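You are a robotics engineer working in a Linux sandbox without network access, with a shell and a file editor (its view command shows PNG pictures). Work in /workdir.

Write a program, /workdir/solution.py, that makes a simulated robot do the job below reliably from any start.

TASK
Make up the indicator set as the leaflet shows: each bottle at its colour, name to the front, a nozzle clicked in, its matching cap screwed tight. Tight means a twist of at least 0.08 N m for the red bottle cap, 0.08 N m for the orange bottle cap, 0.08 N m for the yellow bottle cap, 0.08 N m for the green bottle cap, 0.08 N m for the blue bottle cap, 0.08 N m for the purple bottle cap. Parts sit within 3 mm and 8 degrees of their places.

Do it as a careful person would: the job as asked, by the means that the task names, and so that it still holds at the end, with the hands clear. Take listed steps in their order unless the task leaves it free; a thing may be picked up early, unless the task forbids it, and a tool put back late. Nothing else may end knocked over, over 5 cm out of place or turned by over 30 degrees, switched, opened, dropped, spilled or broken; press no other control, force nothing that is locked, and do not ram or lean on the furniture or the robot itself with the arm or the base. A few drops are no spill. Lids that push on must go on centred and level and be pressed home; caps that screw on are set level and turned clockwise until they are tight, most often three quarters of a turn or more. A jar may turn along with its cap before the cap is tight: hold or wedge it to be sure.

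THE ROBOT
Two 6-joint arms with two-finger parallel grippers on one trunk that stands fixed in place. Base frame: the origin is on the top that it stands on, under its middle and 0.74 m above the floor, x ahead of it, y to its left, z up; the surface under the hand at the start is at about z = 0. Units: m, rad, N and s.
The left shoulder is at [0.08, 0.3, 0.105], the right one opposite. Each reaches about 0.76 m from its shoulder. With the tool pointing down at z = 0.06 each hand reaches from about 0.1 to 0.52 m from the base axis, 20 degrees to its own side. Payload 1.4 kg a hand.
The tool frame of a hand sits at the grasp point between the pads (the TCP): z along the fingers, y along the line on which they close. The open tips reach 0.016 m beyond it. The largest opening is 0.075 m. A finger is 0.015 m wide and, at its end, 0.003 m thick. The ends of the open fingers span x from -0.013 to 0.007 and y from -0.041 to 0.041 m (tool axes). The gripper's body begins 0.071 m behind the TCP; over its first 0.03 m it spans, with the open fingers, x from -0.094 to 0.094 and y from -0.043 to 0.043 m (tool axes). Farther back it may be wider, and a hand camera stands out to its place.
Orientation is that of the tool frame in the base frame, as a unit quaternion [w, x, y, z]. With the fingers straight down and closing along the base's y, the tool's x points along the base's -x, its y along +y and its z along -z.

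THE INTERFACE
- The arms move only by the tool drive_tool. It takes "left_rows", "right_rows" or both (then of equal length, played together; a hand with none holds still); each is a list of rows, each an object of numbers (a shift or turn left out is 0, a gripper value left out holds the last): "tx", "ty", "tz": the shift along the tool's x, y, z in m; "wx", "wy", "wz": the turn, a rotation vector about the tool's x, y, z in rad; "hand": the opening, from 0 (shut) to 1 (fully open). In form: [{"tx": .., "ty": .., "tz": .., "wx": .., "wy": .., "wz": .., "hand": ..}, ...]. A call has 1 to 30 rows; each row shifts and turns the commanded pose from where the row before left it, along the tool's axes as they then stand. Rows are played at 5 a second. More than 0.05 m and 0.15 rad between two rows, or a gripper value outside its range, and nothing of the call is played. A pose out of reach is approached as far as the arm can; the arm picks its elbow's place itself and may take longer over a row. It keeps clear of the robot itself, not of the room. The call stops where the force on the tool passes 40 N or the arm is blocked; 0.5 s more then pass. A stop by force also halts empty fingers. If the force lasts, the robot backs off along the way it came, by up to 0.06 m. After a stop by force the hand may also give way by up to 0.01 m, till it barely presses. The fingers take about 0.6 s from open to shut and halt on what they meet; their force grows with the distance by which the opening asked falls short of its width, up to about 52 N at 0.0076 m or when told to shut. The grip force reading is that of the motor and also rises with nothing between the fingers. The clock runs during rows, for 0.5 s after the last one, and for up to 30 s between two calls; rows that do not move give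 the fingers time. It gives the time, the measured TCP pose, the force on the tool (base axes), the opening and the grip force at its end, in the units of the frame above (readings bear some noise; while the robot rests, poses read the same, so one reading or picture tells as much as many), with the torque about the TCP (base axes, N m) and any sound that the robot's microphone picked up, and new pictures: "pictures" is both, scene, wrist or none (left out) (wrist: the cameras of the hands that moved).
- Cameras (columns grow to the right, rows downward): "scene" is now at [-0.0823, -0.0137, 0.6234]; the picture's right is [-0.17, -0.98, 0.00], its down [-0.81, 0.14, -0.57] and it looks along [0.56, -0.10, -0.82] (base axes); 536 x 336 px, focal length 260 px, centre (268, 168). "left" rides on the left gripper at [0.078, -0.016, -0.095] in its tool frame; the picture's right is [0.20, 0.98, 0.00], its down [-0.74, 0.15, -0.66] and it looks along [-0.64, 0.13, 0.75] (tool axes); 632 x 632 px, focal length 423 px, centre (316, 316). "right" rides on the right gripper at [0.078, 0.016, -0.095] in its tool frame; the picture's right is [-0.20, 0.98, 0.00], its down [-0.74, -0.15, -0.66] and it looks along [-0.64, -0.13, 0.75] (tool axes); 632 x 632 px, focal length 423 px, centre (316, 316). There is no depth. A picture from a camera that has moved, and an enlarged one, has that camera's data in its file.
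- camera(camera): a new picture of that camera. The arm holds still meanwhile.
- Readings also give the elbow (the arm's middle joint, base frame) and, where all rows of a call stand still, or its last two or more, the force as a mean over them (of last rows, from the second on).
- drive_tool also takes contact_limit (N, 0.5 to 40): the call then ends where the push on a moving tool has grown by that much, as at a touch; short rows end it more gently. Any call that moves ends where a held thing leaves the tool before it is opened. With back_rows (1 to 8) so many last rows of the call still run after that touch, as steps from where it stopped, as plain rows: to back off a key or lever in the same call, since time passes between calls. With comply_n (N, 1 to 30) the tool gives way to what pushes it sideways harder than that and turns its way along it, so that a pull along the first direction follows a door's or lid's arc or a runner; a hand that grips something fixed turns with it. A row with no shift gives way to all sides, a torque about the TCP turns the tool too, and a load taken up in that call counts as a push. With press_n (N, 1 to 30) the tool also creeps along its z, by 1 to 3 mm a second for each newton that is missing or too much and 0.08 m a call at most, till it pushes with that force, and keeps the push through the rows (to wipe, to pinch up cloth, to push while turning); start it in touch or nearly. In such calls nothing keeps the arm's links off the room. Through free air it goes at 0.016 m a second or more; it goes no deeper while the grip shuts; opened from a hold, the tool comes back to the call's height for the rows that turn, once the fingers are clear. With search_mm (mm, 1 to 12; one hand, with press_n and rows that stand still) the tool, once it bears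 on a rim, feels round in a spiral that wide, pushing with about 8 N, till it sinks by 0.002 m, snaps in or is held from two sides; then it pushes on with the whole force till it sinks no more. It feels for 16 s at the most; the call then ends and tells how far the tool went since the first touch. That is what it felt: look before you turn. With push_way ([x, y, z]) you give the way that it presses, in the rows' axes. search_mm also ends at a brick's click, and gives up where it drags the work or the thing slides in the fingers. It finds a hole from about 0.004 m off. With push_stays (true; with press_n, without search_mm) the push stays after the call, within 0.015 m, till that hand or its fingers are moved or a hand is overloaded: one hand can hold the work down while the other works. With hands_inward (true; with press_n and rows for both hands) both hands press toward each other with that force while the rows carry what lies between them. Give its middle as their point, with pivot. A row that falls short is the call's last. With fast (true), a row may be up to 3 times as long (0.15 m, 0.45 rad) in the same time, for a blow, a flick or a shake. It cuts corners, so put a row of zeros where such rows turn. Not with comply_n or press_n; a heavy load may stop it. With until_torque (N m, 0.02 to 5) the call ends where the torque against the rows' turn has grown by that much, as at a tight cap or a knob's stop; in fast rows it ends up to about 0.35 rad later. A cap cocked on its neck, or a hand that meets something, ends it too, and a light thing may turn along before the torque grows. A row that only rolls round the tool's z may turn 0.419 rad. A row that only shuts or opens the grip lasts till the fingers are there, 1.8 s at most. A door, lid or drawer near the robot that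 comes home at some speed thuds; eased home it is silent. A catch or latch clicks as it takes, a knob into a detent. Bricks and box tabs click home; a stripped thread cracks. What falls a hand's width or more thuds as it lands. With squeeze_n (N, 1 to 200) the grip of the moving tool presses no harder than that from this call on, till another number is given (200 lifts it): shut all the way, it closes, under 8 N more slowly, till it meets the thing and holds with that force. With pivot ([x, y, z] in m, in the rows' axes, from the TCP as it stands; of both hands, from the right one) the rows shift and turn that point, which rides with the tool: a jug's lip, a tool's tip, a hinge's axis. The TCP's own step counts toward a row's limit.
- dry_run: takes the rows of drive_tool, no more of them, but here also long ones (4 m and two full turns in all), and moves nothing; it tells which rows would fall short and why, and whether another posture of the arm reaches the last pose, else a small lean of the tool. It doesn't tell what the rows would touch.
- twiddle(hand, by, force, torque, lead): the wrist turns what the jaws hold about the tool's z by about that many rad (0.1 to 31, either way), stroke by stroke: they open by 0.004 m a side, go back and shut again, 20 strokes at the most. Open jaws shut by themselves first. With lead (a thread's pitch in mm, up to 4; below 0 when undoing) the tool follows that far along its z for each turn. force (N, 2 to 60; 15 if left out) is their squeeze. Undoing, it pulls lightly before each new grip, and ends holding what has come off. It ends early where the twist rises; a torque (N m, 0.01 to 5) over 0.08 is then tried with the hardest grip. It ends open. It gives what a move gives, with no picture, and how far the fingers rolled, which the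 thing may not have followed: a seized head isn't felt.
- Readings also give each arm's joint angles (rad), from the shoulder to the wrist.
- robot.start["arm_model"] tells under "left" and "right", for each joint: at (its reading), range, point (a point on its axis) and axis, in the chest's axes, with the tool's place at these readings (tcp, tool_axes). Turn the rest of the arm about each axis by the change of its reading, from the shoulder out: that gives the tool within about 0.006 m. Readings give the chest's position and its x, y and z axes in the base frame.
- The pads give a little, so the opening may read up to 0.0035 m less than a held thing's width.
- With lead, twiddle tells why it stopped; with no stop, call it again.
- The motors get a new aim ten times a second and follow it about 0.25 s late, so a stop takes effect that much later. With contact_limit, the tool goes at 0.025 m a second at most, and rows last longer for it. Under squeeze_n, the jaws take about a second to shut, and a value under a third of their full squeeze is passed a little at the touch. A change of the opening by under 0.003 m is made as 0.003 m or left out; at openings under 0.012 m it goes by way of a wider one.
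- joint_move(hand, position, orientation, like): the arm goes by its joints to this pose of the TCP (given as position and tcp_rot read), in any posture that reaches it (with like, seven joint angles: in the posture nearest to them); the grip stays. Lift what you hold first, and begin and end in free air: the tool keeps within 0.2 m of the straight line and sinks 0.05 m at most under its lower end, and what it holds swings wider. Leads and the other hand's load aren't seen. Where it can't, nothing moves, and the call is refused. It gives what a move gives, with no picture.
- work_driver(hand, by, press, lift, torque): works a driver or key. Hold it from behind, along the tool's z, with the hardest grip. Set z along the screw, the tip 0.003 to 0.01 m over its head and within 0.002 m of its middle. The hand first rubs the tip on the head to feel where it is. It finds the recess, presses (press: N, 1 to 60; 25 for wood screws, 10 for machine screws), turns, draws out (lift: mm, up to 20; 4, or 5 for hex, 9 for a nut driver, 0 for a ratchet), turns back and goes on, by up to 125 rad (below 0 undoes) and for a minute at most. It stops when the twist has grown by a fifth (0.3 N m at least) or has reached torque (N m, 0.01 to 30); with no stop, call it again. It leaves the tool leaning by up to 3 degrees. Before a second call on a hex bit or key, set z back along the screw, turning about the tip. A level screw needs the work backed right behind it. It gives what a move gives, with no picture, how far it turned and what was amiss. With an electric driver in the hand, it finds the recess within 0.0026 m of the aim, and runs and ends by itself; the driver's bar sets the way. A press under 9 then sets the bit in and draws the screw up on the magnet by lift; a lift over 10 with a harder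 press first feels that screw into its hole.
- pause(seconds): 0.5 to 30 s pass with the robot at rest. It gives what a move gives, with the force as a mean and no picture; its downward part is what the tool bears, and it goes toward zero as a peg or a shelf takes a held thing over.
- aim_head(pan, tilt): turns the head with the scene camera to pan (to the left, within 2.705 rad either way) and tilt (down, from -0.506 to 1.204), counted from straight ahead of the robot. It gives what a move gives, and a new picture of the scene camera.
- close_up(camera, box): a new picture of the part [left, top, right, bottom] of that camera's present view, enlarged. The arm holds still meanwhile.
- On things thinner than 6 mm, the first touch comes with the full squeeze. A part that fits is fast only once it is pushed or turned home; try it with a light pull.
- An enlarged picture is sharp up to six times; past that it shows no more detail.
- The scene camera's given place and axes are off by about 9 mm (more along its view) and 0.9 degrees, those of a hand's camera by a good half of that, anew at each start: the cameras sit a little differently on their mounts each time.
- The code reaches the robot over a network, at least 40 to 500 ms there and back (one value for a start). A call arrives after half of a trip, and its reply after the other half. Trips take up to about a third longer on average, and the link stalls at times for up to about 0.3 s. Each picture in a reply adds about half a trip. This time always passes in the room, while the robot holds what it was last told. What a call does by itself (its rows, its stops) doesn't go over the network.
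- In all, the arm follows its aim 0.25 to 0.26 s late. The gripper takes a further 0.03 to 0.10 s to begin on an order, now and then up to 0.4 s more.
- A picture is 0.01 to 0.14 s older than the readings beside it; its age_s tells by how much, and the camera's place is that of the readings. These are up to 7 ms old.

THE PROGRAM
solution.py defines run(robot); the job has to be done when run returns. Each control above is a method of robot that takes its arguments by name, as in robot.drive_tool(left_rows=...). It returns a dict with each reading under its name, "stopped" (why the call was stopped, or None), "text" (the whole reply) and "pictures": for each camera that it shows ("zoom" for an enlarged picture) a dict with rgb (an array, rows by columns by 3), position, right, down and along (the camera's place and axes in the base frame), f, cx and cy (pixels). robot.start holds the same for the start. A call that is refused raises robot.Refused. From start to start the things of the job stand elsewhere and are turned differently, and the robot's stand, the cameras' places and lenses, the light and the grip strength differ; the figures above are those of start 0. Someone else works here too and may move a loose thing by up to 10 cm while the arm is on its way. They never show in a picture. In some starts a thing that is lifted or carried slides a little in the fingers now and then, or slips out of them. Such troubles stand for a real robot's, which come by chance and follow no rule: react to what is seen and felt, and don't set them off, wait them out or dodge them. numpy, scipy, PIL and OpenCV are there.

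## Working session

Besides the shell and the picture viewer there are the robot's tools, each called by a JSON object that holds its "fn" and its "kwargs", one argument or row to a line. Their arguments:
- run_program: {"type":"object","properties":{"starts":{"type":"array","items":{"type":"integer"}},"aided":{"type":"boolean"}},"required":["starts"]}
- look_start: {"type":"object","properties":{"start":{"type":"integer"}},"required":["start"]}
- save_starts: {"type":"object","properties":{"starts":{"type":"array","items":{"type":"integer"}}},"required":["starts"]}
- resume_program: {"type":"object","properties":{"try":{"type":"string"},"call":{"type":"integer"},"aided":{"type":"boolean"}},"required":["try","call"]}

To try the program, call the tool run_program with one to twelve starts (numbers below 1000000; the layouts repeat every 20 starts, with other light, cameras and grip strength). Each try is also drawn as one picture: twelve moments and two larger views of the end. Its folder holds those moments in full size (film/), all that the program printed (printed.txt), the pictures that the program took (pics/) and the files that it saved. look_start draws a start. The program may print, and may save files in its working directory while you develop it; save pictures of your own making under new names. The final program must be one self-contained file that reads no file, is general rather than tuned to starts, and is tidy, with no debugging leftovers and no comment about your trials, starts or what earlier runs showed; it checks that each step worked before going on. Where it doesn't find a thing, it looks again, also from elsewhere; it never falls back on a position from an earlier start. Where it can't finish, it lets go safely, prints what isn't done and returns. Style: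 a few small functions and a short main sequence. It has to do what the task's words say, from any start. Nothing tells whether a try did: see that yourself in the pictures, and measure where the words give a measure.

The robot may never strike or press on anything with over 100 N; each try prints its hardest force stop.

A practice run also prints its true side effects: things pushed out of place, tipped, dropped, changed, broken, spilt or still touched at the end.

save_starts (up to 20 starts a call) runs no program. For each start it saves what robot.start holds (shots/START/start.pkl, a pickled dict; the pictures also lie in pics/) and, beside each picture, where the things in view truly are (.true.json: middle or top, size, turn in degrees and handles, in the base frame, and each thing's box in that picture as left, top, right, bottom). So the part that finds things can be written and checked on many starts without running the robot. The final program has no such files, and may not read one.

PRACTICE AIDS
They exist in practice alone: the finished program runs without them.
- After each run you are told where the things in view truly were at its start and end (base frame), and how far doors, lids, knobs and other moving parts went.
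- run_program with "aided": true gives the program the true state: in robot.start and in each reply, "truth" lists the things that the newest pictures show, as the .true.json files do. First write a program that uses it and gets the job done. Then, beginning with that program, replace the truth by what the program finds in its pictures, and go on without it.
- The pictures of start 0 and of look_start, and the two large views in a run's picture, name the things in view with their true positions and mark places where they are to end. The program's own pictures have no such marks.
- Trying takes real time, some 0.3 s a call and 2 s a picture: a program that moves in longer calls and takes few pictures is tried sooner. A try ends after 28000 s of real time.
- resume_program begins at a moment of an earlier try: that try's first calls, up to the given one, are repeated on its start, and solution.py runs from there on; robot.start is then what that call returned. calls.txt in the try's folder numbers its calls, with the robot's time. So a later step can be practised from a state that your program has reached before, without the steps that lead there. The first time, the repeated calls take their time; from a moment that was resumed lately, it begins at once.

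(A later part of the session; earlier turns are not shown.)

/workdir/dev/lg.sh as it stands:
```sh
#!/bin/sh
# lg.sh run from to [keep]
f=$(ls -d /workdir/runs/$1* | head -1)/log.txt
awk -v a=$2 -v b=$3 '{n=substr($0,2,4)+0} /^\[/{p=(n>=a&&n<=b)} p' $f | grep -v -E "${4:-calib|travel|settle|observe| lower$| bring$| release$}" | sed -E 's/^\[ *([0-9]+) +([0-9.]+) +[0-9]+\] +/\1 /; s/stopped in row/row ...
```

```bash
cd /workdir && cat src/h_carry.py
```

```text
# ---------------------------------------------------------------- picking and carrying

# The point of the pads (tool frame) that meets a part, and the part's height there.
PAD = {"bottle": (-0.004, 0, 0.006), "nozzle": (0, 0, 0.013), "cap": (0, 0, 0.009)}
GRIP_HEIGHT = {"bottle": 0.043, "nozzle": 0.0128, "cap": 0.013}
SQUEEZE = {"bottle": 25, "nozzle": 35, "cap": 30, "block": 15}
SPARE = 0.016  # how much wider than a part the fingers open
UP = shift(z=0.06)
SLANTS = np.unique(np.outer([-1, 1], [0, 10, 20, 30, 40, 50, 55, 60, 75, 90, 110, 135]))


def pinches(kind, most):
    """Tool poses with the pads at the origin, slanted by up to so many degrees about the line on which they close."""
    return turn(1, SLANTS[abs(SLANTS) <= most] * DEG) @ DOWN @ shift(*-np.array(PAD[kind]))


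def grips(kind, most=135):
    """Tool poses in a part's frame."""
    sides = shift(z=GRIP_HEIGHT[kind]) @ turn(2, np.arange(4 if kind == "bottle" else 1) * np.pi / 2)
    return (sides[:, None] @ pinches(kind, most if kind == "cap" else min(most, 110))).reshape(-1, 4, 4)


def best_tools(arm, part, poses, choices, margin=0.0025):
    """For each pose of a part and each grip, the least effort and its tool pose; round parts may be spun."""
    spins = turn(2, np.arange(1 if part.kind == "bottle" else 24) * 15 * DEG)
    tools = poses[:, None, None] @ (spins @ choices[:, None])
    opening, obstacles = WIDTH[part.kind] + SPARE, arm.bench.obstacles(arm, part)
    costs = arm.effort(tools, opening, obstacles, margin)
    fine = np.isfinite(costs)
    costs[fine] += 0.5 * arm.effort(UP @ tools[fine], opening, obstacles, 3 * margin)
    if is_sunk(poses[0]):  # a slanted wrist gives way under a push; a camera on the rack's near side sees the most
        slant = np.pi - lean(tools)
        costs += np.where(slant < 33 * DEG, 2 * slant ** 2, np.inf)
        costs += 0.2 * tools[..., :3, 0] @ arm.bench.rack.pose[:3, 0]
    best = costs.argmin(-1)[..., None]
    return np.take_along_axis(costs, best, -1)[..., 0], np.take_along_axis(tools, best[..., None, None], 2)[:, :, 0]


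def free_spots(bench, part, goal, laid, count=16):
    """Poses on clear stretches of the table, on a part's way to its goal, in which it can be stood or laid."""
    points = np.array([(x, y, 0.01, MM) for x in np.arange(0.1, 0.47, 0.03) for y in np.arange(-0.45, 0.46, 0.03)])
    gaps = clearance(points[:, None], bench.obstacles(None, part), 0.09, table=False)
    detour = sum(np.linalg.norm(points[:, :2] - at(T)[:2], axis=1) for T in (part.pose, goal))
    cost, poses = np.where(gaps > 0.045, detour - 3 * gaps, np.inf), []
    turns = turn(2, np.arange(0, 360, 30) * DEG)
    attitudes = list(turns if part.kind == "bottle" else turns[:1])
    if laid:  # with the same face up
        roll = np.round(heading(part.pose[2] * [-1, 1, 0, 0]) / (np.pi / 2)) * np.pi / 2
        attitudes += list(turns @ lying(part.kind, 0, 0, 0) @ turn(2, roll))
    if laid and part.kind != "bottle":
        attitudes += list(shift(z=0.002) @ turns @ turn(1, 15 * DEG))
    for _ in range(count):
        if np.isfinite(cost.min()):
            x, y = points[cost.argmin(), :2]
            cost[np.linalg.norm(points[:, :2] - [x, y], axis=1) < 0.055] = np.inf
            poses += list(shift(x, y) @ attitudes)
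    return np.array(poses)


def at_rest(T):
    """How parts that are let go at T come to rest: one with a lean rocks back onto its foot."""
    return np.where(standing(T)[..., None, None], shift(T[..., 0, 3], T[..., 1, 3]) @ turn(2, heading(T[..., 0])), T)


@dataclass
class Plan:
    cost: float
    arm: Arm
    tool: np.ndarray  # where to grip
    spot: np.ndarray = None  # where to put the part down for another grip, if it cannot go straight to its goal


def plan_carry(bench, part, goal, detours=True):
    """The first leg of the easiest way to get a part to its goal."""
    def offers(poses):
        """Costs and tool poses, by arm, pose and grip."""
        return map(np.array, zip(*(best_tools(arm, part, poses, grips(part.kind)) for arm in bench.arms)))

    (start, tools), (end, _) = offers(part.pose[None]), offers(goal[None])
    onward, spots = end, []
    if detours and (start + end).min() > 3:
        spots = free_spots(bench, part, goal, not standing(part.pose))
        (stops, _), index = offers(spots), np.arange(len(spots))
        restarts = stops[:, np.where(standing(spots), np.maximum.accumulate(index * (lean(spots) < DEG)), index)]
        for _ in range(3):
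            remaining = (restarts + onward.min(1, keepdims=True)).min((0, 2))
            onward = np.concatenate([end, stops + 1 + remaining[:, None]], 1)
    total = start + onward
    side, spot, grip = np.unravel_index(total.argmin(), total.shape)
    return Plan(total.min(), bench.arms[side], tools[side, 0, grip], spots[spot - 1] if spot else None)


def holds(arm, kind):
    return -0.004 < arm.opening - WIDTH[kind] < 0.003


def aim(bench, arm, part, tool, opening):
    """Go above a loose part and look at it afresh. Gives the tool pose that grips it as it now lies."""
    grip = inv(part.pose) @ tool
    arm.travel(arm.joints_for(UP @ tool), opening)
    if part not in bench.observe(arm.look()):
        part.lose()
        raise Failure(f"the {part} is not where it was")
    change, tool = untwist(inv(tool) @ part.pose @ grip), part.pose @ grip
    if np.linalg.norm(change[:3]) > 0.015 or np.linalg.norm(change[3:]) > 20 * DEG \
            or np.isinf(arm.effort(tool[None], opening, bench.obstacles(arm, part), 0)[0]):
        raise Failure(f"the {part} lies otherwise than it seemed")
    return tool


def fingertips(arm, tool):
    """The height of the fingers' lowest corner, with the tool at this pose."""
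    return apply(tool, np.vstack([piece.corners for piece in finger_pieces(arm.opening)]))[:, 2].min()


def feel_table(arm, part, tool):
    """Touch the table with the fingers open round a part. That tells the hand's true height, and so how far off the
    part was when the camera saw it from above. Gives the tool pose that grips it."""
    sight = part.middle() - at(arm.tool @ arm.mount)
    if not arm.slide(shift(z=-0.035) @ tool, 0.025, contact_limit=4)["stopped"]:
        return tool
    error = fingertips(arm, arm.tool)
    if abs(error) > 0.012:
        raise Failure(f"the fingers have met something on their way to the {part}")
    arm.correction = shift(z=-error) @ arm.correction
    change = shift(*(sight[:2] * error / sight[2]))
    part.pose = change @ part.pose
    return change @ tool


def close_in(arm, part, tool):
    """Go down from above until the open fingers are round a part, and shut them. Gives the tool pose aimed at."""
    arm.settle(UP @ tool, 0.003)
    if part.kind == "nozzle" and not standing(part.pose):  # the fingertips have to get well under its middle
        tool = shift(z=min(part.middle()[2] - 0.0065 - fingertips(arm, tool), 0)) @ tool
    height, obstacles = fingertips(arm, tool), arm.bench.obstacles(arm, part)
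    if height < 0.012 and arm.gaps(arm.joints_for(shift(z=-height) @ tool)[None], arm.opening, obstacles)[0] > 0:
        tool = feel_table(arm, part, tool)
    elif arm.slide(tool, 0.025, contact_limit=8)["stopped"] and arm.tool[2, 3] > tool[2, 3] + 0.005:
        raise Failure(f"the fingers have met something on their way to the {part}")
    arm.settle(tool, 0.001)
    if apart(arm.tool, tool) > (0.004 if part.kind == "nozzle" else 0.008):
        raise Failure(f"the fingers cannot get to the {part}")
    arm.rest(opening=0, squeeze_n=SQUEEZE[part.kind])
    return tool


def release(arm):
    """Open the fingers and draw them straight up."""
    arm.load = None
    arm.rest(opening=arm.opening + SPARE)
    arm.slide(UP @ arm.tool, 0.08)


def pick(bench, arm, part, tool):
    """Grip a loose part and lift it."""
    tool = close_in(arm, part, aim(bench, arm, part, tool, WIDTH[part.kind] + SPARE))
    if not holds(arm, part.kind):
        part.lose()
        raise Failure(f"the grip on the {part} has missed")
    arm.load, arm.hold = part, shift(*at(inv(tool) @ arm.tool) * -np.array([1, 0, 1])) @ inv(tool) @ part.pose
    arm.slide(UP @ tool, 0.06)


def ways_out(bench, part, count=8):
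    """Shifts over the table after which a part is easier to grip, each with its half way, and their costs."""
    bearing, length = np.reshape(np.meshgrid(np.arange(0, 360, 15) * DEG, [0.03, 0.06, 0.09]), (2, -1))
    ways = np.array([shift(k * length * np.cos(bearing), k * length * np.sin(bearing), MM) for k in (0.2, 0.6, 1)])
    balls = balls_at(np.concatenate([np.eye(4)[None], *ways]) @ part.pose, np.array(PART_BALLS[part.kind]) * MM)
    gaps = clearance(balls, bench.obstacles(None, part), 0.06, table=False)
    now, gaps = gaps[0], gaps[1:].reshape(3, -1)
    efforts = [best_tools(arm, part, ways[-1] @ part.pose, grips(part.kind))[0].min(1) for arm in bench.arms]
    costs = np.minimum(np.min(efforts, 0), 5) - 30 * gaps[-1] + 5 * length + 300 * np.maximum(now - gaps, 0).max(0)
    best = np.argsort(costs)[:count]
    return ways[1:, best], costs[best]


def draw_clear(bench, part):
    """Pinch a part that lies too near to something else, any way round, and draw it into the open."""
    corners, bearings, offers = np.vstack(part.bodies()), np.arange(0, 360, 15) * DEG, []
    ways, worth = ways_out(bench, part)
    heights = np.array([0, max(corners[:, 2].max() - 0.007 - part.middle()[2], 0)])
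    for arm, frame in itertools.product(bench.arms, shift(*part.middle()) @ turn(2, bearings)):
        across = apply(inv(frame), corners)[:, 1]
        opening, obstacles = np.ptp(across) + SPARE / 2, bench.obstacles(arm, part)
        pads = frame @ shift(0, across.min() + np.ptp(across) / 2, heights)
        tools = (pads[:, None] @ pinches(part.kind, 50)).reshape(-1, 4, 4)
        costs = arm.effort(np.array([tools, UP @ tools]), opening, obstacles, MM).sum(0) + 2 * worth[:, None]
        if np.isfinite(costs.min()):
            costs += arm.effort(ways[:, :, None] @ tools, opening, obstacles, MM).mean(0)
        way, tool = np.unravel_index(costs.argmin(), costs.shape)
        offers.append((costs.min() if opening < OPEN else np.inf, arm, tools[tool], opening, ways[-1, way]))
    cost, arm, tool, opening, way = min(offers, key=lambda offer: offer[0])
    if np.isinf(cost):
        raise NoWay(f"the {part} cannot be gripped where it is")
    close_in(arm, part, aim(bench, arm, part, tool, opening))
    if part.kind == "bottle" and abs(part.pose[2, :2]).min() > 0.5:  # on an edge; let go askew, it tips onto a face
        way = way @ part.pose @ turn(2, 18 * DEG) @ inv(part.pose)
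    arm.slide(way @ arm.tool, 0.025, contact_limit=8)
    release(arm)
    part.pose = way @ part.pose
    part.lose()


def way_for_block(bench, part, riders):
    """The shift of the block that gives most room to a part right beside it; None if there is no call for one."""
    block, points = bench.block, box(np.linspace(-20, 20, 5), np.linspace(-135, 135, 28), [8])
    bearing, length = np.reshape(np.meshgrid(np.arange(0, 360, 15) * DEG, [0.02, 0.037]), (2, -1))
    ways = np.c_[length * np.cos(bearing), length * np.sin(bearing), 0 * length] - bench.block_shift
    balls = balls_at(shift(*np.multiply.outer(ways, np.linspace(0, 1, 4)).swapaxes(0, 1)) @ block.pose,
                     np.insert(points, 3, 0, axis=1))
    others = [(kind, pose) for kind, pose in bench.obstacles(None, part) if all(pose is not t.pose for t in riders)]
    room = clearance(balls, [(part.kind, part.pose)], 0.05, table=False)
    rest = clearance(balls, others, 0.02, table=False)
    gain = room[:, -1] - room[:, 0] - 0.6 * sum(gaps[:, 0] ** 0.5 - gaps.min(1) ** 0.5 for gaps in (room, rest))
    if room[0, 0] < 0.015 and gain.max() > 0.008:
        return shift(*ways[gain.argmax()])


def slide_block(bench, part):
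    """Slide the block a little along the table if it is in the way of a part. Whether it has been tried."""
    block = bench.block
    riders = [thing for thing in bench.loose() if thing.pose is not None and BLOCK_TOP in bench.tops(thing.middle())]
    if block.pose is None or part in riders or np.vstack(part.bodies())[:, 2].min() > 0.004:
        return False
    way = way_for_block(bench, part, riders)
    if way is None:
        return False
    tools = (block.pose @ shift(0, np.arange(-2, 3) * HOLE_PITCH, 0.02))[:, None] @ turn(2, np.array([-90, 90]) * DEG)
    tools = (tools.reshape(-1, 1, 4, 4) @ turn(1, np.array([-20, 0, 20]) * DEG) @ DOWN).reshape(-1, 4, 4)
    costs = np.array([arm.effort(np.array([UP @ tools, tools, way @ tools]), 0.06, bench.obstacles(arm, block), MM)
                      for arm in bench.arms]).sum(1) + 3 * apart(tools, block.pose)
    side, best = np.unravel_index(costs.argmin(), costs.shape)
    if np.isinf(costs.min()):
        return False
    arm = bench.arms[side]
    arm.travel(arm.joints_for(UP @ tools[best]), 0.06)
    arm.look()
    close_in(arm, block, tools[best])
    before = arm.tool
    if abs(arm.opening - 0.039) < 0.004:
        arm.slide(way @ before, 0.025, contact_limit=10)
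    moved = (at(arm.tool) - at(before)) * [1, 1, 0]
    release(arm)
    bench.block_shift += moved
    for thing in riders:
        thing.pose, thing.sharpness = shift(*moved) @ thing.pose, 0
    bench.observe(arm.look())
    return True


def measure_hold(arm, view):
    """Find how the part sits in the fingers; it may have slid or swung."""
    part, tool = arm.load, arm.tool
    pieces = shape("nozzle", "shaded") if part.kind == "nozzle" else part.pieces()
    pads = tool @ shift(*PAD[part.kind])
    best = Fit(None, -1, 0)
    for slides, swings in [([0], [0]), (np.arange(-9, 13, 3), np.arange(-24, 25, 6))]:
        poses = [shift(z=-slide * MM) @ pads @ turn(1, swing * DEG) @ inv(pads) @ part.pose
                 for slide in slides for swing in swings]
        T, _ = search(pieces, poses, view, 0, 0.002)
        found = fit(pieces, T, [view], spread_in(pads, T, [1.5, 0.5, 2.5], [1, 4, 1]), 3 * MM)
        if found.score > best.score + 0.15:
            best = found
        if best.score > 0.75:
            break
    if best.score > 0.6:
        part.pose, arm.hold = best.pose, inv(tool) @ best.pose


def bring(arm, goal):
    """Carry the part to above its goal. Gives the view from there, and the goal, spun to suit the arm."""
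    part = arm.load
    for _ in range(3):
        hold = arm.hold
        costs, tools = best_tools(arm, part, goal[None], inv(hold)[None], MM)
        if np.isinf(costs[0, 0]):
            raise NoWay(f"the {part} cannot be taken to its place as it is held")
        arm.travel(arm.joints_for(UP @ tools[0, 0]))
        view = arm.look()
        if part.kind != "nozzle" or lean(hold) > 145 * DEG:  # held askew, its outline tells too little
            measure_hold(arm, view)
        if lean(inv(hold) @ arm.hold) < 6 * DEG:
            break
    return view, tools[0, 0] @ hold


def lower(arm, goal, height, tolerance):
    """Line the held part up this high over its goal, and lower it until it touches."""
    T = goal @ inv(arm.hold)
    arm.settle(shift(z=arm.tool[2, 3] - T[2, 3]) @ T, 0.003)
    if not arm.slide(shift(z=height + MM) @ T, 0.025, contact_limit=5)["stopped"]:
        arm.settle(shift(z=height) @ T, tolerance)
        arm.slide(shift(z=-0.006) @ T, 0.015, contact_limit=5)


def put_down(bench, arm, spot, slack=0.008):
    part = arm.load
    view, spot = bring(arm, spot)
    bench.observe(view)
    lower(arm, spot, 0.008, 0.003)
    if part.pose[2, 3] > spot[2, 3] + slack:
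        raise Failure(f"the {part} cannot be got down to the table")
    release(arm)
    part.pose, part.sharpness = at_rest(shift(*(at(part.pose) - at(spot)) * [1, 1, 0]) @ spot), 0


def back_off(arm, outward):
    """Raise a hand over the bottles, and move it this far away from its own shoulder."""
    if arm.shut and not arm.load:
        arm.rest(opening=arm.opening + SPARE)
    if arm.tool[2, 3] < CRUISE + 0.04 or outward:
        away = outward * unit((at(arm.tool) - at(arm_base(arm.side)))[:2])
        arm.slide(shift(*away, max(CRUISE + 0.05 - arm.tool[2, 3], 0)) @ arm.tool, 0.06)


def set_aside(bench, arm, tilt):
    """Put the held part down on the nearest clear spot, tilted by this much more if it must be."""
    part = arm.load
    spots = shift(z=abs(tilt) * 0.02) @ free_spots(bench, part, part.pose, True, 30) @ turn(1, tilt)
    costs, _ = best_tools(arm, part, spots, inv(arm.hold)[None])
    put_down(bench, arm, spots[(costs[:, 0] + 4 * apart(spots, arm.tool) + 2 * lean(spots)).argmin()], 0.02)


def recover(bench):
    """After a step that has failed: get the hands clear, and put down what they hold."""
    for arm in bench.arms:
        for outward, tilt in ((0, 0), (0.02, 0), (0.02, 0.3), (0.04, -0.3), (0.02, 0.6), (0.02, -0.6)):
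            with suppress(Failure):
                back_off(arm, outward)
                if arm.load:
                    set_aside(bench, arm, tilt)
                break
        if arm.load:
            raise Failure(f"the {arm.load} cannot be put down")


def read_name(bench, bottle):
    """Look round a bottle until it is known which face bears its name."""
    for _ in range(5):
        if bottle.pose is None or bottle.faces[0] > 0.3 or (bottle.faces[1:] < -0.3).all():
            return
        normals = -(bottle.pose @ turn(2, np.flatnonzero(bottle.faces > -0.3) * np.pi / 2))[:, :3, 0]
        bench.observe(look_at(bench, bottle.middle(), lambda eyes: 3 * ramp(eyes @ normals.T, 0.2, 0.45).sum(1)))


def fetch(bench, part, goal):
    """Get a part into a hand that can take it to its goal, by way of the table if need be. Gives that arm."""
    for _ in range(7):
        survey(bench)
        if part.kind == "bottle":
            read_name(bench, part)
        if part.pose is None:
            raise Failure(f"the {part} is not to be found")
        if slide_block(bench, part):
            continue
        plan = plan_carry(bench, part, goal)
        if np.isinf(plan.cost):
            draw_clear(bench, part)
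            continue
        pick(bench, plan.arm, part, plan.tool)
        if plan.spot is None:
            return plan.arm
        put_down(bench, plan.arm, plan.spot)
    raise Failure(f"the {part} cannot be got to its place")
```

```bash
cd /workdir && cat src/i_steps.py src/z_main.py
```

```text
# ---------------------------------------------------------------- the leaflet's steps

# How far above its final place a part meets the rim that it has to enter, and below what height it is surely in.
ENTRY = {"bottle": RACK_TOP - SOCKET_FLOOR, "nozzle": STEM, "cap": 0.012}
INSIDE = {"bottle": 0.005, "nozzle": -STEM, "cap": 0.0095}
SEATING_FORCE = {"bottle": 8, "nozzle": 25, "cap": 5}
TWIST, TURN_STEP = 0.2, 7.5 * DEG  # N m on a cap, well over what makes it tight; its turn from row to row


def rise_of(bench, part, view):
    """How far above its place the view shows a part: infinite if it is askew or not there, None if hidden."""
    view, pieces = bench.view_of(part, part.pose, view), part.pieces(True)
    T, _ = search(pieces, shift(z=np.arange(0, 11, 2) * MM) @ part.pose, view, 0, 2 * MM)
    found = fit(pieces, T, [view], spread([0.8, 0.8, 3], [3, 3, 3]), 3 * MM)
    if found.shown > 0.4:
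        return (at(found.pose) - at(part.pose))[2] if found.score > 0.45 and lean(found.pose) < 8 * DEG else np.inf


def feel_in(bench, arm, goal, reach):
    """Lower the held part to its place, feeling this far (mm) round for the way in. Whether it has gone in."""
    def is_home():
        return part.kind == "nozzle" and bench.has_clicked(goal)

    part = arm.load
    short = 0.6 * MM * (part.kind == "nozzle")  # as it is pushed, it moves a little along the tool's x
    lower(arm, shift(*-short * arm.tool[:3, 0]) @ goal, ENTRY[part.kind] + 0.005, 0.0009)
    touched = part.pose[2, 3] - goal[2, 3]
    if not is_home() and touched > INSIDE[part.kind]:
        arm.rest(2, search_mm=reach, **arm.pressing(SEATING_FORCE[part.kind]))
    return is_home() or -0.008 < part.pose[2, 3] - goal[2, 3] < max(INSIDE[part.kind], touched - 0.003)


def set_in(bench, part, goal):
    """Fetch a part and set it into or onto its place. Gives the arm that has done it."""
    arm = fetch(bench, part, goal)
    for reach in (4, 7, 7):
        _, goal = bring(arm, goal)
        if not holds(arm, part.kind):
            raise Failure(f"the {part} has slid in the fingers")
        if feel_in(bench, arm, goal, reach):
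            release(arm)
            part.pose, part.placed = goal, True
            return arm
        arm.slide(UP @ goal @ inv(arm.hold), 0.04)
    raise Failure(f"the {part} does not go into its place")


def take_hold(arm, part, tool, least):
    """Grip a part at its place in the set, where it is at least this wide."""
    arm.travel(arm.joints_for(UP @ tool), WIDTH[part.kind] + SPARE)
    arm.look()
    close_in(arm, part, tool)
    if not least < arm.opening < WIDTH[part.kind] + 0.003:
        part.lose()
        raise Failure(f"the {part} is not in its place")


def rack_bottle(bench, i):
    bottle = bench.bottles[i]
    arm = set_in(bench, bottle, bench.place("bottle", i))
    bottle.done = (rise_of(bench, bottle, arm.look()) or 0) < 0.006
    if not bottle.done:
        bottle.lose()
        raise Failure(f"the {bottle} does not stand in its socket")


def share_out_nozzles(bench):
    """Give each open bottle a nozzle, so that as many as can be go straight from their places."""
    def cost(nozzle, goal):
        if nozzle.pose is None:
            return 20
        return min(plan_carry(bench, nozzle, goal, False).cost, 6) - 9 * (apart(nozzle.pose, goal) < 0.015)

    wanted = [i for i, nozzle in enumerate(bench.nozzles) if not nozzle.placed]
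    loose = [bench.nozzles[i] for i in wanted]
    costs = [[cost(nozzle, bench.place("nozzle", i)) - 0.1 * i * nozzle.tries for nozzle in loose] for i in wanted]
    for i, k in zip(wanted, linear_sum_assignment(costs)[1]):
        bench.nozzles[i] = loose[k]


def press_home(bench, nozzle):
    """Push on a nozzle that is in its neck but has not clicked. Fingers round its spout keep clear of the rim."""
    offers = [(arm, *best_tools(arm, nozzle, nozzle.pose[None], grips("nozzle", 20))) for arm in bench.arms]
    arm, costs, tools = min(offers, key=lambda offer: offer[1].min())
    if np.isinf(costs.min()):
        raise NoWay("there is no room to push the nozzle home")
    take_hold(arm, nozzle, shift(z=0.015) @ tools[0, costs.argmin()], 0.002)
    for force in (20, 25, 30):
        if not bench.has_clicked(nozzle.pose):
            arm.rest(8, squeeze_n=10, **arm.pressing(force))
    release(arm)


def fit_nozzle(bench, i):
    goal = bench.place("nozzle", i)
    if not bench.nozzles[i].placed:
        survey(bench)
        share_out_nozzles(bench)
    nozzle = bench.nozzles[i]
    if not bench.has_clicked(goal) and (nozzle.pose is None or apart(nozzle.pose, goal) > 0.015):
        set_in(bench, nozzle, goal)
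    nozzle.pose, nozzle.placed = goal, True
    if not bench.has_clicked(goal):
        press_home(bench, nozzle)
    nozzle.done = bench.has_clicked(goal)
    if not nozzle.done:
        nozzle.lose()
        raise Failure("the nozzle has not clicked in")


def longest_stroke(bench, cap, way):
    """The arm that can turn a cap the farthest in one grip (way 1 is clockwise), and that stroke's tool poses."""
    offers, opening = [], WIDTH["cap"] + SPARE
    for arm, grip in itertools.product(bench.arms, grips("cap", 20)):
        obstacles = bench.obstacles(arm, cap)
        tools = shift(z=2 * MM) @ cap.pose @ turn(2, -way * np.arange(96) * TURN_STEP) @ grip
        costs = arm.effort(tools, opening, obstacles, 0.003)
        costs[joint_room(arm.joints_for(tools)) < 0.1] = np.inf
        for start in np.flatnonzero(np.isfinite(arm.effort(UP @ tools[:48], opening, obstacles, 0.008))):
            run = list(itertools.takewhile(np.isfinite, costs[start:start + 31]))
            if len(run) > 5:
                gain = len(run) - 6 * np.mean(run) - 3 * apart(arm.tool, cap.pose)
                offers.append((gain, arm, tools[start:start + len(run)]))
    if not offers:
        raise NoWay(f"there is no room to turn the {cap}")
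    return max(offers, key=lambda offer: offer[0])[1:]


def stroke(arm, tools):
    """Turn the gripped cap along the tool poses until it resists. Gives the pose reached, and whether it resists."""
    level = shift(z=arm.tool[2, 3] - tools[0, 2, 3])
    reply = arm.drive([arm.reading_for(level @ T) for T in tools[1:]], until_torque=TWIST, **arm.pressing(3))
    reached = np.linalg.norm(tools[:, :3, :3] - arm.tool[:3, :3], axis=(1, 2)).argmin()
    return reached, "torque" in (reply["stopped"] or "")


def turn_cap(bench, cap, angle):
    """Turn a cap clockwise, stroke by stroke, by the angle or until it also resists a fresh grip.
    Gives whether it has resisted, and the view of it afterwards."""
    arm, tools = longest_stroke(bench, cap, np.sign(angle))
    take_hold(arm, cap, tools[0], WIDTH["cap"] - 0.004)
    left, resisted = abs(angle), False
    while True:
        reached, resists = stroke(arm, tools)
        left -= max(reached, 4) * TURN_STEP
        cap.turned += np.sign(angle) * reached * TURN_STEP
        arm.rest(opening=WIDTH["cap"] + SPARE)
        arm.drive([arm.reading_for(T) for T in tools[reached::-1][:30]])
        tight = resisted and resists and reached <= 3
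        if tight or left < 0:
            arm.slide(UP @ tools[0], 0.08)
            return tight, arm.look()
        resisted = resists
        arm.settle(tools[0], 0.001)
        arm.rest(opening=0, squeeze_n=SQUEEZE["cap"])


def screw_cap(bench, i):
    cap = bench.caps[i]
    if not cap.placed:
        set_in(bench, cap, bench.place("cap", i))
        cap.turned = 0
    tight, view = turn_cap(bench, cap, 8 * np.pi)
    cap.done = tight and (cap.turned > 3 * np.pi or (rise_of(bench, cap, view) or np.inf) < 0.002)
    if not cap.done and cap.tries % 2:  # it is cocked: undo it, to set it on afresh
        turn_cap(bench, cap, -min(cap.turned, 4 * np.pi) - np.pi / 2)
        cap.lose()
    if not cap.done:
        raise Failure(f"the {cap} has not screwed down")


def check_bottles(bench):
    """Look the rack over from the head. A bottle that is missing, or faces the wrong way, is to be done again."""
    view = zoom_on(bench, apply(bench.rack.pose, box([-50, 30], [-190, 190], [0, 120])))
    rack = bench.rack.pose
    found = fit(bench.rack.pieces(), rack, [bench.view_of(bench.rack, rack, view)], spread_in(view.pose, rack, 3, 0.3))
    view.pose = rack @ inv(found.pose) @ view.pose
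    for bottle, nozzle in zip(bench.bottles, bench.nozzles):
        if not bottle.done or nozzle.placed:
            continue
        if rise_of(bench, bottle, view) == np.inf and not wears(view, bottle.pose, bottle.colour):
            bottle.lose()
        elif read_faces(bench.view_of(bottle, bottle.pose, view), bottle.pose)[0] < -0.5:
            bottle.placed = bottle.done = False
            bottle.weigh_faces([-3, 0, 0, 0])


def work_through(bench, step, parts, bases):
    """Do a step at each colour whose base is ready, trying again where it fails."""
    for _ in range(5):
        wanted = [i for i in range(6) if bases[i].done and not parts[i].done]
        for i in wanted:
            try:
                step(bench, i)
            except Failure as failure:
                print(f"Trouble at {COLOURS[i]}: {failure}.")
                parts[i].tries += 1
                for arm in bench.arms:
                    arm.shunned += [arm.q] * bool(arm.tool[2, 3] < 0.17)
                recover(bench)
        if wanted and not all(nozzle.placed for nozzle in bench.nozzles):
            with suppress(Failure):
                check_bottles(bench)


def finish(bench):
    """Let go of what is still held, get the hands clear and tell what is not done."""
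    for arm in bench.arms:
        with suppress(Failure):
            if arm.load:
                arm.slide(shift(z=-arm.load.pose[2, 3]) @ arm.tool, 0.025, contact_limit=4)
                release(arm)
        with suppress(Failure):
            arm.park()
    undone = [f"{colour} {part.kind}" for parts in (bench.bottles, bench.nozzles, bench.caps)
              for colour, part in zip(COLOURS, parts) if not part.done]
    print("Not done: " + ", ".join(undone) + "." if undone else "The indicator set is made up.")


def run(robot):
    bench = Bench(robot)
    try:
        get_ready(bench)
        for _ in range(2):
            work_through(bench, rack_bottle, bench.bottles, [bench.rack] * 6)
            work_through(bench, fit_nozzle, bench.nozzles, bench.bottles)
            work_through(bench, screw_cap, bench.caps, bench.nozzles)
    except Failure as failure:
        print(f"Cannot go on: {failure}.")
    finish(bench)
```

```bash
cd /workdir && ls runs/045_start125 runs/045_start125/film && dev/lg.sh 045_start125 40 112 'calib|travel|settle|observe'
```

```text
runs/045_start125:
calls.txt
film
film.png
log.txt
pics
printed.txt
replies.pkl
snap_get_ready.pkl
snap_rack_bottle0.pkl
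solution.py
views.pkl

runs/045_start125/film:
00_0s.png
01_18s.png
02_33s.png
03_53s.png
04_72s.png
05_83s.png
06_105s.png
07_119s.png
08_143s.png
09_192s.png
10_220s.png
11_256s.png
41 SNAP get_ready
41 rack_bottle 0
41 set_in red bottle
43 plan red bottle (450.8,315.7,0.0 h20 l0.0) [1. 0. 0. 0.] left cost 0.78 (446.1,314.0,48.2 h-160 l170.0) spot None cpu 0.0
43 pick red bottle
47 left {'cl': 8} tool (451.3,321.5,52.2 h-161 l169.4) w48.1 F [0.8, -0.7, 1.1] g 0.0 
49 left {'squeeze_n': 25} tool (448.3,320.9,46.1 h-161 l170.3) w31.5 F [-0.5, -0.7, 0.7] g 22.3 
50 bring
53 hold [0.8 0.2 0.9 0.  0.8 0. ] foot [-1.3 0.1 -1.1 | -0.0 0.8 -0.0] score 0.64 shown 0.70
53 feel_in 4
53 lower
55 left {'cl': 5} tool (273.3,121.8,76.1 h180 l168.7) w31.5 F [0.8, -0.7, 0.0] g 22.2 
59 left {'cl': 5} tool (274.7,123.4,50.9 h180 l169.2) w31.5 F [0.9, 0.6, 0.5] g 22.3 stop: row 10 TOUCH {}
59 release
62 rise red bottle 0.3 [0.1 -0.3 0.3 | 0.0 0.8 0.2] score 0.82 shown 1.00
62 SNAP rack_bottle0
62 rack_bottle 1
62 set_in orange bottle
62 plan orange bottle (193.1,162.3,-0.0 h27 l0.0) [1.7 0.  0.  0. ] left cost 0.24 (191.3,165.8,49.0 h117 l180.0) spot None cpu 0.1
62 pick orange bottle
66 left {'cl': 8} tool (190.0,167.0,50.0 h116 l179.8) w47.5 F [-0.2, -0.5, 0.2] g 0.0 
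67 left {'squeeze_n': 25} tool (189.3,167.1,48.9 h116 l179.7) w31.5 F [-0.6, -0.3, 1.3] g 20.2 
68 bring
71 hold [-0.  0.  0.  0. -0. -0.] foot [0.0 0.0 0.0 | -0.0 0.0 -0.0] score 0.21 shown 0.65
71 feel_in 4
71 lower
72 left {'cl': 5} tool (278.8,70.0,79.2 h90 l179.8) w31.0 F [-0.2, -0.9, 0.7] g 26.0 
75 left {'cl': 5} tool (278.2,70.6,76.6 h90 l179.8) w31.0 F [0.2, 0.3, -0.5] g 25.8 stop: row 4 TOUCH {}
76 left {'search_mm': 4, 'press_n': 8} tool (278.4,71.0,75.9 h89 l179.2) w31.0 F [0.0, 0.1, 8.4] g 25.5 stop:  {'went': [0.0, 0.0003, -0.0001]}
77 bring
79 hold [ 0. -0.  0.  0.  0. -0.] foot [0.0 0.0 0.0 | -0.0 -0.0 0.0] score 0.22 shown 0.64
79 feel_in 7
79 lower
80 left {'cl': 5} tool (278.0,70.3,81.3 h90 l179.7) w31.0 F [1.1, -1.5, -0.1] g 25.6 
84 left {'cl': 5} tool (277.5,70.2,76.5 h90 l179.7) w31.0 F [-0.1, 0.8, 1.1] g 25.6 stop: row 4 TOUCH {}
85 left {'search_mm': 7, 'press_n': 8} tool (275.9,73.8,76.2 h90 l177.1) w31.0 F [-0.7, -0.8, 9.9] g 25.7 stop:  {'went': [-0.0022, 0.0021, 0.0005]}
86 bring
88 hold [ 0. -0.  0.  0. -0.  0.] foot [0.0 0.0 0.0 | -0.0 0.0 0.0] score 0.27 shown 0.63
88 feel_in 7
88 lower
89 left {'cl': 5} tool (278.2,70.5,83.1 h90 l179.7) w31.0 F [0.0, -0.4, 0.0] g 25.4 
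92 left {'cl': 5} tool (278.7,70.7,76.8 h90 l179.8) w31.0 F [-0.1, 0.2, -0.7] g 25.8 stop: row 4 TOUCH {}
93 left {'search_mm': 7, 'press_n': 8} tool (276.7,74.4,76.2 h89 l177.2) w31.0 F [-0.1, -1.6, 11.1] g 25.5 stop:  {'went': [-0.002, 0.0022, 0.0004]}
94 FAIL set_in the orange bottle does not go into its place
94 FAIL rack_bottle the orange bottle does not go into its place
94 recover
95 put_down
95 bring
98 hold [-0. -0.  0. -0.  0. -0.] foot [0.0 0.0 0.0 | -0.0 -0.0 0.0] score 0.29 shown 0.65
98 lower
99 left {'cl': 5} tool (157.2,125.7,72.2 h120 l179.8) w31.0 F [0.1, -0.4, 0.5] g 25.4 stop: row 10 TOUCH {}
99 FAIL put_down the orange bottle cannot be got down to the table
100 put_down
100 bring
102 hold [-0.  0.  0. -0. -0.  0.] foot [0.0 0.0 0.0 | 0.0 0.0 -0.0] score 0.37 shown 0.63
102 lower
103 left {'cl': 5} tool (154.6,153.4,71.8 h150 l179.8) w31.0 F [0.2, 0.1, -0.1] g 25.3 stop: row 10 TOUCH {}
103 FAIL put_down the orange bottle cannot be got down to the table
104 put_down
104 bring
104 FAIL bring the orange bottle cannot be taken to its place as it is held
104 FAIL put_down the orange bottle cannot be taken to its place as it is held
105 put_down
105 bring
105 FAIL bring the orange bottle cannot be taken to its place as it is held
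105 FAIL put_down the orange bottle cannot be taken to its place as it is held
106 put_down
106 bring
106 FAIL bring the orange bottle cannot be taken to its place as it is held
106 FAIL put_down the orange bottle cannot be taken to its place as it is held
107 put_down
107 bring
107 FAIL bring the orange bottle cannot be taken to its place as it is held
107 FAIL put_down the orange bottle cannot be taken to its place as it is held
107 FAIL recover the orange bottle cannot be put down
108 left {'cl': 4} tool (211.1,71.4,92.2 h150 l179.9) w31.0 F [-0.5, -0.2, -0.7] g 25.6 stop: row 13 TOUCH {}
108 release
111 END
```

```bash
cd /workdir && cat src/e_arm.py
```

```text
# ---------------------------------------------------------------- the arms

class Failure(Exception):
    """A step has not worked out."""


class NoWay(Failure):
    """A move is not possible; nothing has moved."""


RANDOM = np.random.default_rng(0)
OPEN = 0.075
PARKED = np.array([0, -0.1, 1.6, 1.45, 0, 0])
CRUISE = BOTTLE_TOP + 0.012
YAW_PLAY = 0.14 * DEG
# What the readings miss: each joint's zero, the foot's pose, the joints' give per m of lever, the wrist's play.
USUAL_ERRORS = np.r_[np.zeros(10), -0.5 * DEG, 0, [0.028] * 4, [0.15 * DEG] * 2]
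ERROR_SPREAD = np.r_[[2.5 * DEG] * 6, 0.015, 0.015, 0.006, [0.4 * DEG] * 3, [0.005] * 4, [0.1 * DEG] * 2]


def sag(side, q, errors):
    """How far the arm's weight turns each joint beyond its reading."""
    *links, hand, _ = arm_frames(side, q)
    middle = at(hand @ shift(0.001, 0, 0.06))
    axes = [F[..., :3, 1] for F in links] + [(hand @ turn(2, -q[..., 5]))[..., :3, 0]]
    levers = np.stack([(np.cross(Z, middle - at(F)) * a).sum(-1) for F, a in zip(links + [hand], axes)], -1)
    angles = np.zeros(q.shape)
    angles[..., 1:5] = errors[12:16] * levers
    angles[..., 3:5] += errors[16:] * np.tanh(levers[..., 2:] / 0.003)
    return angles


def true_frames(side, q, errors):
    q = q + errors[:6]
    return [twist(errors[6:12]) @ F for F in arm_frames(side, q + sag(side, q, errors))]


def grown(balls):
    """The corners of cubes round the balls (n, 4)."""
    return balls[:, None, :3] + balls[:, None, 3:] * box([-1, 1], [-1, 1], [-1, 1]) / MM


class Arm:
    """One arm: where its tool truly is, what it holds, and its moves."""

    def __init__(self, bench, side):
        self.bench, self.side = bench, side
        self.errors, self.sightings, self.correction = USUAL_ERRORS, [], np.eye(4)
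        self.mount = nominal_mount(side)
        self.q, self.play = np.zeros(6), 0.0
        self.load, self.hold = None, None  # the part in the fingers, and its pose in the tool frame
        self.shut = False
        self.shunned = []  # postures in which a step has failed

    def take_readings(self, reply):
        self.reading = shift(*reply[self.side + "_position"])
        self.reading[:3, :3] = Rotation.from_quat(np.roll(reply[self.side + "_tcp_rot"], -1)).as_matrix()
        before, self.q = self.q, inverse(self.side, self.reading)
        self.play = np.clip(self.play + self.q[0] - before[0], -YAW_PLAY, YAW_PLAY)
        self.opening = reply[self.side + "_gripper_width"]
        if self.load:
            self.load.pose = self.tool @ self.hold

    @property
    def joints(self):
        return self.q - self.play * np.eye(6)[0]

    @property
    def tool(self):
        return self.correction @ true_frames(self.side, self.joints, self.errors)[-1]

    @property
    def doubt(self):
        """How far the tool may be from where it is taken to be."""
        return max(0.045 * 0.6 ** len(self.sightings), 0.003)

    def joints_for(self, T):
        q = inverse(self.side, inv(twist(self.errors[6:12])) @ T)
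        return q - self.errors[:6] - sag(self.side, q, self.errors)

    def calibrate(self, tool, covariance):
        """Refit the arm's errors, now that the tool is seen to be at this pose."""
        noise = covariance + spread(0.4, 0.2) ** 2
        self.sightings.append((self.joints, tool, np.linalg.cholesky(inv(noise)).T))
        qs, tools, weights = map(np.array, zip(*self.sightings))

        def misses(x):
            model = true_frames(self.side, qs, USUAL_ERRORS + ERROR_SPREAD * x)[-1]
            return np.r_[(weights @ untwist(inv(tools) @ model)[..., None]).ravel(), x]

        x = least_squares(misses, (self.errors - USUAL_ERRORS) / ERROR_SPREAD, loss="soft_l1", f_scale=2).x
        self.errors, self.correction = USUAL_ERRORS + ERROR_SPREAD * x, np.eye(4)
        self.correction = tool @ inv(self.tool)
        if self.load:
            self.load.pose = tool @ self.hold

    def balls(self, q, opening, laden=False):
        *links, _, tool = true_frames(self.side, q, self.errors)
        balls = [balls_at(tool, hand_balls(self.side, opening)), link_balls(*links)]
        if laden and self.load:
            balls.append(balls_at(tool @ self.hold, np.array(PART_BALLS[self.load.kind]) * MM))
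        return np.concatenate(balls, -2)

    def bodies(self):
        """What this arm hides from the other cameras."""
        hand = box([-98, 105], [-55, 55], [-150, -60]), box([-60, 12], [-55, 55], [-60, 18])
        links = grown(link_balls(*true_frames(self.side, self.q, self.errors)[:3]))
        foot = apply(arm_base(self.side), box([-50, 50], [-50, 50], [0, 140]))
        return [apply(self.tool, part) for part in hand] + [np.vstack([foot, links[0]]), *links]

    def drive(self, poses, opening=None, **options):
        """Play the rows that take the tool, as it is read, through the poses."""
        poses = np.concatenate([[self.reading], poses])
        steps = untwist(inv(poses[:-1]) @ poses[1:]).round(6).tolist()
        rows = [dict(zip(("tx", "ty", "tz", "wx", "wy", "wz"), step)) for step in steps]
        if opening is not None and not self.load:
            rows[0]["hand"], self.shut = min(opening / OPEN, 1), opening == 0
        reply = self.bench.call("drive_tool", **{self.side + "_rows": rows}, **options)
        if self.load and self.opening < 2 * MM:
            part, self.load = self.load, None
            part.lose()
            raise Failure(f"the {part} has slipped out of the fingers")
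        return reply

    def rest(self, rows=1, **options):
        return self.drive([self.reading] * rows, **options)

    def swing(self, goal, opening=None):
        """Move the joints evenly to the goal."""
        rows = np.inf
        while rows > 30:
            path = forward(self.side, np.linspace(self.q, goal, 21))
            steps = np.linalg.norm(untwist(inv(path[:-1]) @ path[1:]).reshape(-1, 2, 3), axis=2)
            rows = int(20 * (steps / [0.04, 0.14]).max()) + 1
            reply = self.drive(forward(self.side, np.linspace(self.q, goal, rows + 1)[1:31]), opening)
            if reply["stopped"] or "robot's body" in reply["text"]:
                raise Failure(f"the {self.side} arm was stopped on its way")

    def reading_for(self, T):
        """What is read with the tool at the true pose T."""
        q = self.q + self.joints_for(T) - self.joints_for(self.tool)
        return forward(self.side, q) if np.isfinite(q).all() else self.reading @ inv(self.tool) @ T

    def slide(self, T, speed=0.1, **options):
        """Move the tool straight to the true pose T."""
        d = untwist(inv(self.reading) @ self.reading_for(T))
        rows = min(int(max(np.linalg.norm(d[:3]) / (0.2 * speed), np.linalg.norm(d[3:]) / 0.1)) + 1, 30)
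        return self.drive([self.reading @ twist(d * (k + 1) / rows) for k in range(rows)], **options)

    def settle(self, T, tolerance):
        """Bring the tool to T against the joints' friction, but not against what may be in the way."""
        told = at(self.tool)
        for _ in range(6):
            miss, off = untwist(inv(self.tool) @ T), at(T) - at(self.tool)
            there = np.linalg.norm(off * [1, 1, 0.6]) < tolerance and np.linalg.norm(miss[3:]) < 1.2 * DEG
            if there or np.linalg.norm(told - at(self.tool)) > 0.009:
                return
            told = told + 0.85 * off
            self.slide(self.tool @ twist(0.85 * miss))

    def pressing(self, force):
        """The options of a call that pushes straight down with this force."""
        way = unit(at(inv(self.reading) @ self.reading_for(shift(z=-0.005) @ self.tool)))
        return dict(press_n=force, push_way=way.round(4).tolist())

    def own_gaps(self, q, opening):
        """For each posture, the gap between the hand and its own upper arm."""
        shoulder, *_, tool = arm_frames(self.side, q)
        hand = balls_at(inv(shoulder) @ tool, hand_balls(self.side, opening + 0.024))
        return (np.minimum(np.linalg.norm(np.minimum(hand[..., :3], [1, 1, 0]), axis=-1) - 0.02,
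                           np.linalg.norm(hand[..., :3], axis=-1) - 0.034) - hand[..., 3]).min(-1)

    def gaps(self, q, opening, obstacles, enough=0.05, laden=False):
        return np.minimum(clearance(self.balls(q, opening, laden), obstacles, enough), self.own_gaps(q, opening))

    def is_clear(self, route, opening, obstacles, margin, height):
        """Whether a route of postures keeps its distance, and stays above the height away from its ends."""
        path = np.vstack([np.linspace(a, b, int(abs(b - a).max() / 0.04) + 2) for a, b in zip(route, route[1:])])
        reach = np.linalg.norm(at(inv(arm_base(self.side)) @ arm_frames(self.side, path)[3])[:, :2], axis=1)
        if reach.min() < min(0.1, reach[0], reach[-1]) - 0.01:  # over the arm's foot, the tool's pose fixes no yaw
            return False
        balls = self.balls(path, opening, laden=True)
        lowest, place = (balls[..., 2] - balls[..., 3]).min(1), balls[:, 0, :2]
        floor = np.min([lowest[i] - 0.008 + 0.7 * np.linalg.norm(place - place[i], axis=1) for i in (0, -1)], 0)
        if (lowest < np.minimum(floor, height)).any():
            return False
        gaps = self.gaps(path, opening, obstacles, laden=True)
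        return gaps.min() > min(margin, gaps[0] - MM, gaps[-1] - MM)

    def routes(self, goal, count=700):
        """Routes to the goal by way of higher postures, the shortest first."""
        ends = np.array([self.q, goal])
        high = np.where([1, 0, 0, 0, 0, 1], ends, PARKED + [0, 0, -0.25, 0, 0, 0])
        high = high + (high[::-1] - high) * RANDOM.uniform(0, 1, (count, 2, 6)) ** 3
        vias = ends + (high - ends) * RANDOM.uniform(0, 1, (count, 2, 1)) ** 1.5
        scatter = RANDOM.normal(0, 0.05, vias.shape) * RANDOM.choice([1, 1, 5], (count, 1, 1))
        vias = np.clip(vias + scatter, JOINT_LOW + 0.05, JOINT_HIGH - 0.05)
        routes = [ends] + [np.insert(ends, 1, via if k % 3 == 2 else via[k % 3], 0) for k, via in enumerate(vias)]
        return sorted(routes, key=lambda r: np.linalg.norm(np.diff(r, axis=0), axis=1).sum() + 0.3 * len(r))

    def travel(self, goal, opening=None):
        """Go to the posture goal through free air, once the other arm is parked."""
        for other in self.bench.arms:
            if other is not self and goal is not PARKED:
                other.park()
        obstacles, width = self.bench.obstacles(self), max(self.opening, opening or 0)
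        standards = [(0.01, CRUISE), (0.005, 0.03)][:2 if self.load else 1]
        route = next((route for margin, height in standards for route in self.routes(goal)
                      if self.is_clear(route, width, obstacles, margin + self.doubt, height)), None)
        if route is None:
            raise NoWay(f"there is no clear way for the {self.side} arm")
        self.correction = np.eye(4)
        for posture in route[1:]:
            self.swing(posture, opening)

    def park(self):
        if abs(self.q - PARKED).max() > 0.1:
            self.travel(PARKED)

    def effort(self, tools, opening, obstacles, margin):
        """How awkward each of the tool poses is; infinite out of reach or within the margin of anything."""
        cost = np.full(tools.shape[:-2], np.inf)
        slant = np.pi - lean(tools)
        possible = (slant < 63 * DEG) & (abs(tools[..., 2, 1]) < 0.12)
        q = self.joints_for(tools[possible])
        room, gaps, crowding = joint_room(q), np.zeros(len(q)), np.zeros(len(q))
        reserve = min(margin, 0.008)
        reached = (room > 0.02 + 6 * reserve) & (q[:, 2] > JOINT_LOW[2] + 35 * reserve)
        gaps[reached] = self.gaps(q[reached], opening, obstacles, margin + 0.012)
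        folded = (gaps > margin) & (q[:, 2] > 2)
        crowding[folded] = np.maximum(0.024 - self.own_gaps(q[folded], opening), 0)
        terms = slant[possible] * (0.7 + slant[possible]) + 3 * np.maximum(0.2 - room, 0) + 0.1 * abs(q[:, 5]) \
            + 0.4 * q[:, 1] + 3 * np.maximum(0.9 - q[:, 2], 0) + 60 * (margin + 0.012 - gaps) + 100 * crowding \
            + sum(ramp(-np.linalg.norm(q - posture, axis=1), -0.6, -0.3) for posture in self.shunned)
        cost[possible] = np.where(gaps > margin, terms, np.inf)
        return cost

    def look(self):
        """A view from this hand's camera; where it shows the rack, the arm is calibrated on it."""
        picture = self.rest(pictures="wrist")["pictures"][self.side]
        hidden = [apply(self.tool, piece.corners) for piece in finger_pieces(self.opening)]
        hidden.append(apply(self.tool, box([-100, 16], [-55, 55], [-100, -63])))
        hidden += [body for arm in self.bench.arms if arm is not self for body in arm.bodies()]
        view = View(picture, self.tool @ self.mount).without(hidden, 4)
        self.bench.sight_rack(self, view)
        view.pose = self.tool @ self.mount
        return view

    def viewpoints(self, point, distances=(0.22, 0.26, 0.3)):
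        """Tool poses from which the camera sees the point past the fingers, with their costs."""
        bearing, slant, distance = np.reshape(np.meshgrid(np.arange(24) * 15 * DEG, np.arange(-1, 4) * 10 * DEG,
                                                          distances), (3, -1))
        aimed = at(self.mount) + distance[:, None] * [-np.sin(28 * DEG), 0, np.cos(28 * DEG)]
        tools = shift(*point) @ turn(2, bearing) @ turn(1, -slant) @ DOWN @ shift(*-aimed.T)
        cost = self.effort(tools, OPEN, self.bench.obstacles(self), 0.012 + self.doubt)
        return tools, np.where(at(tools)[:, 2] > CRUISE + 0.025 + self.doubt, cost, np.inf)
```

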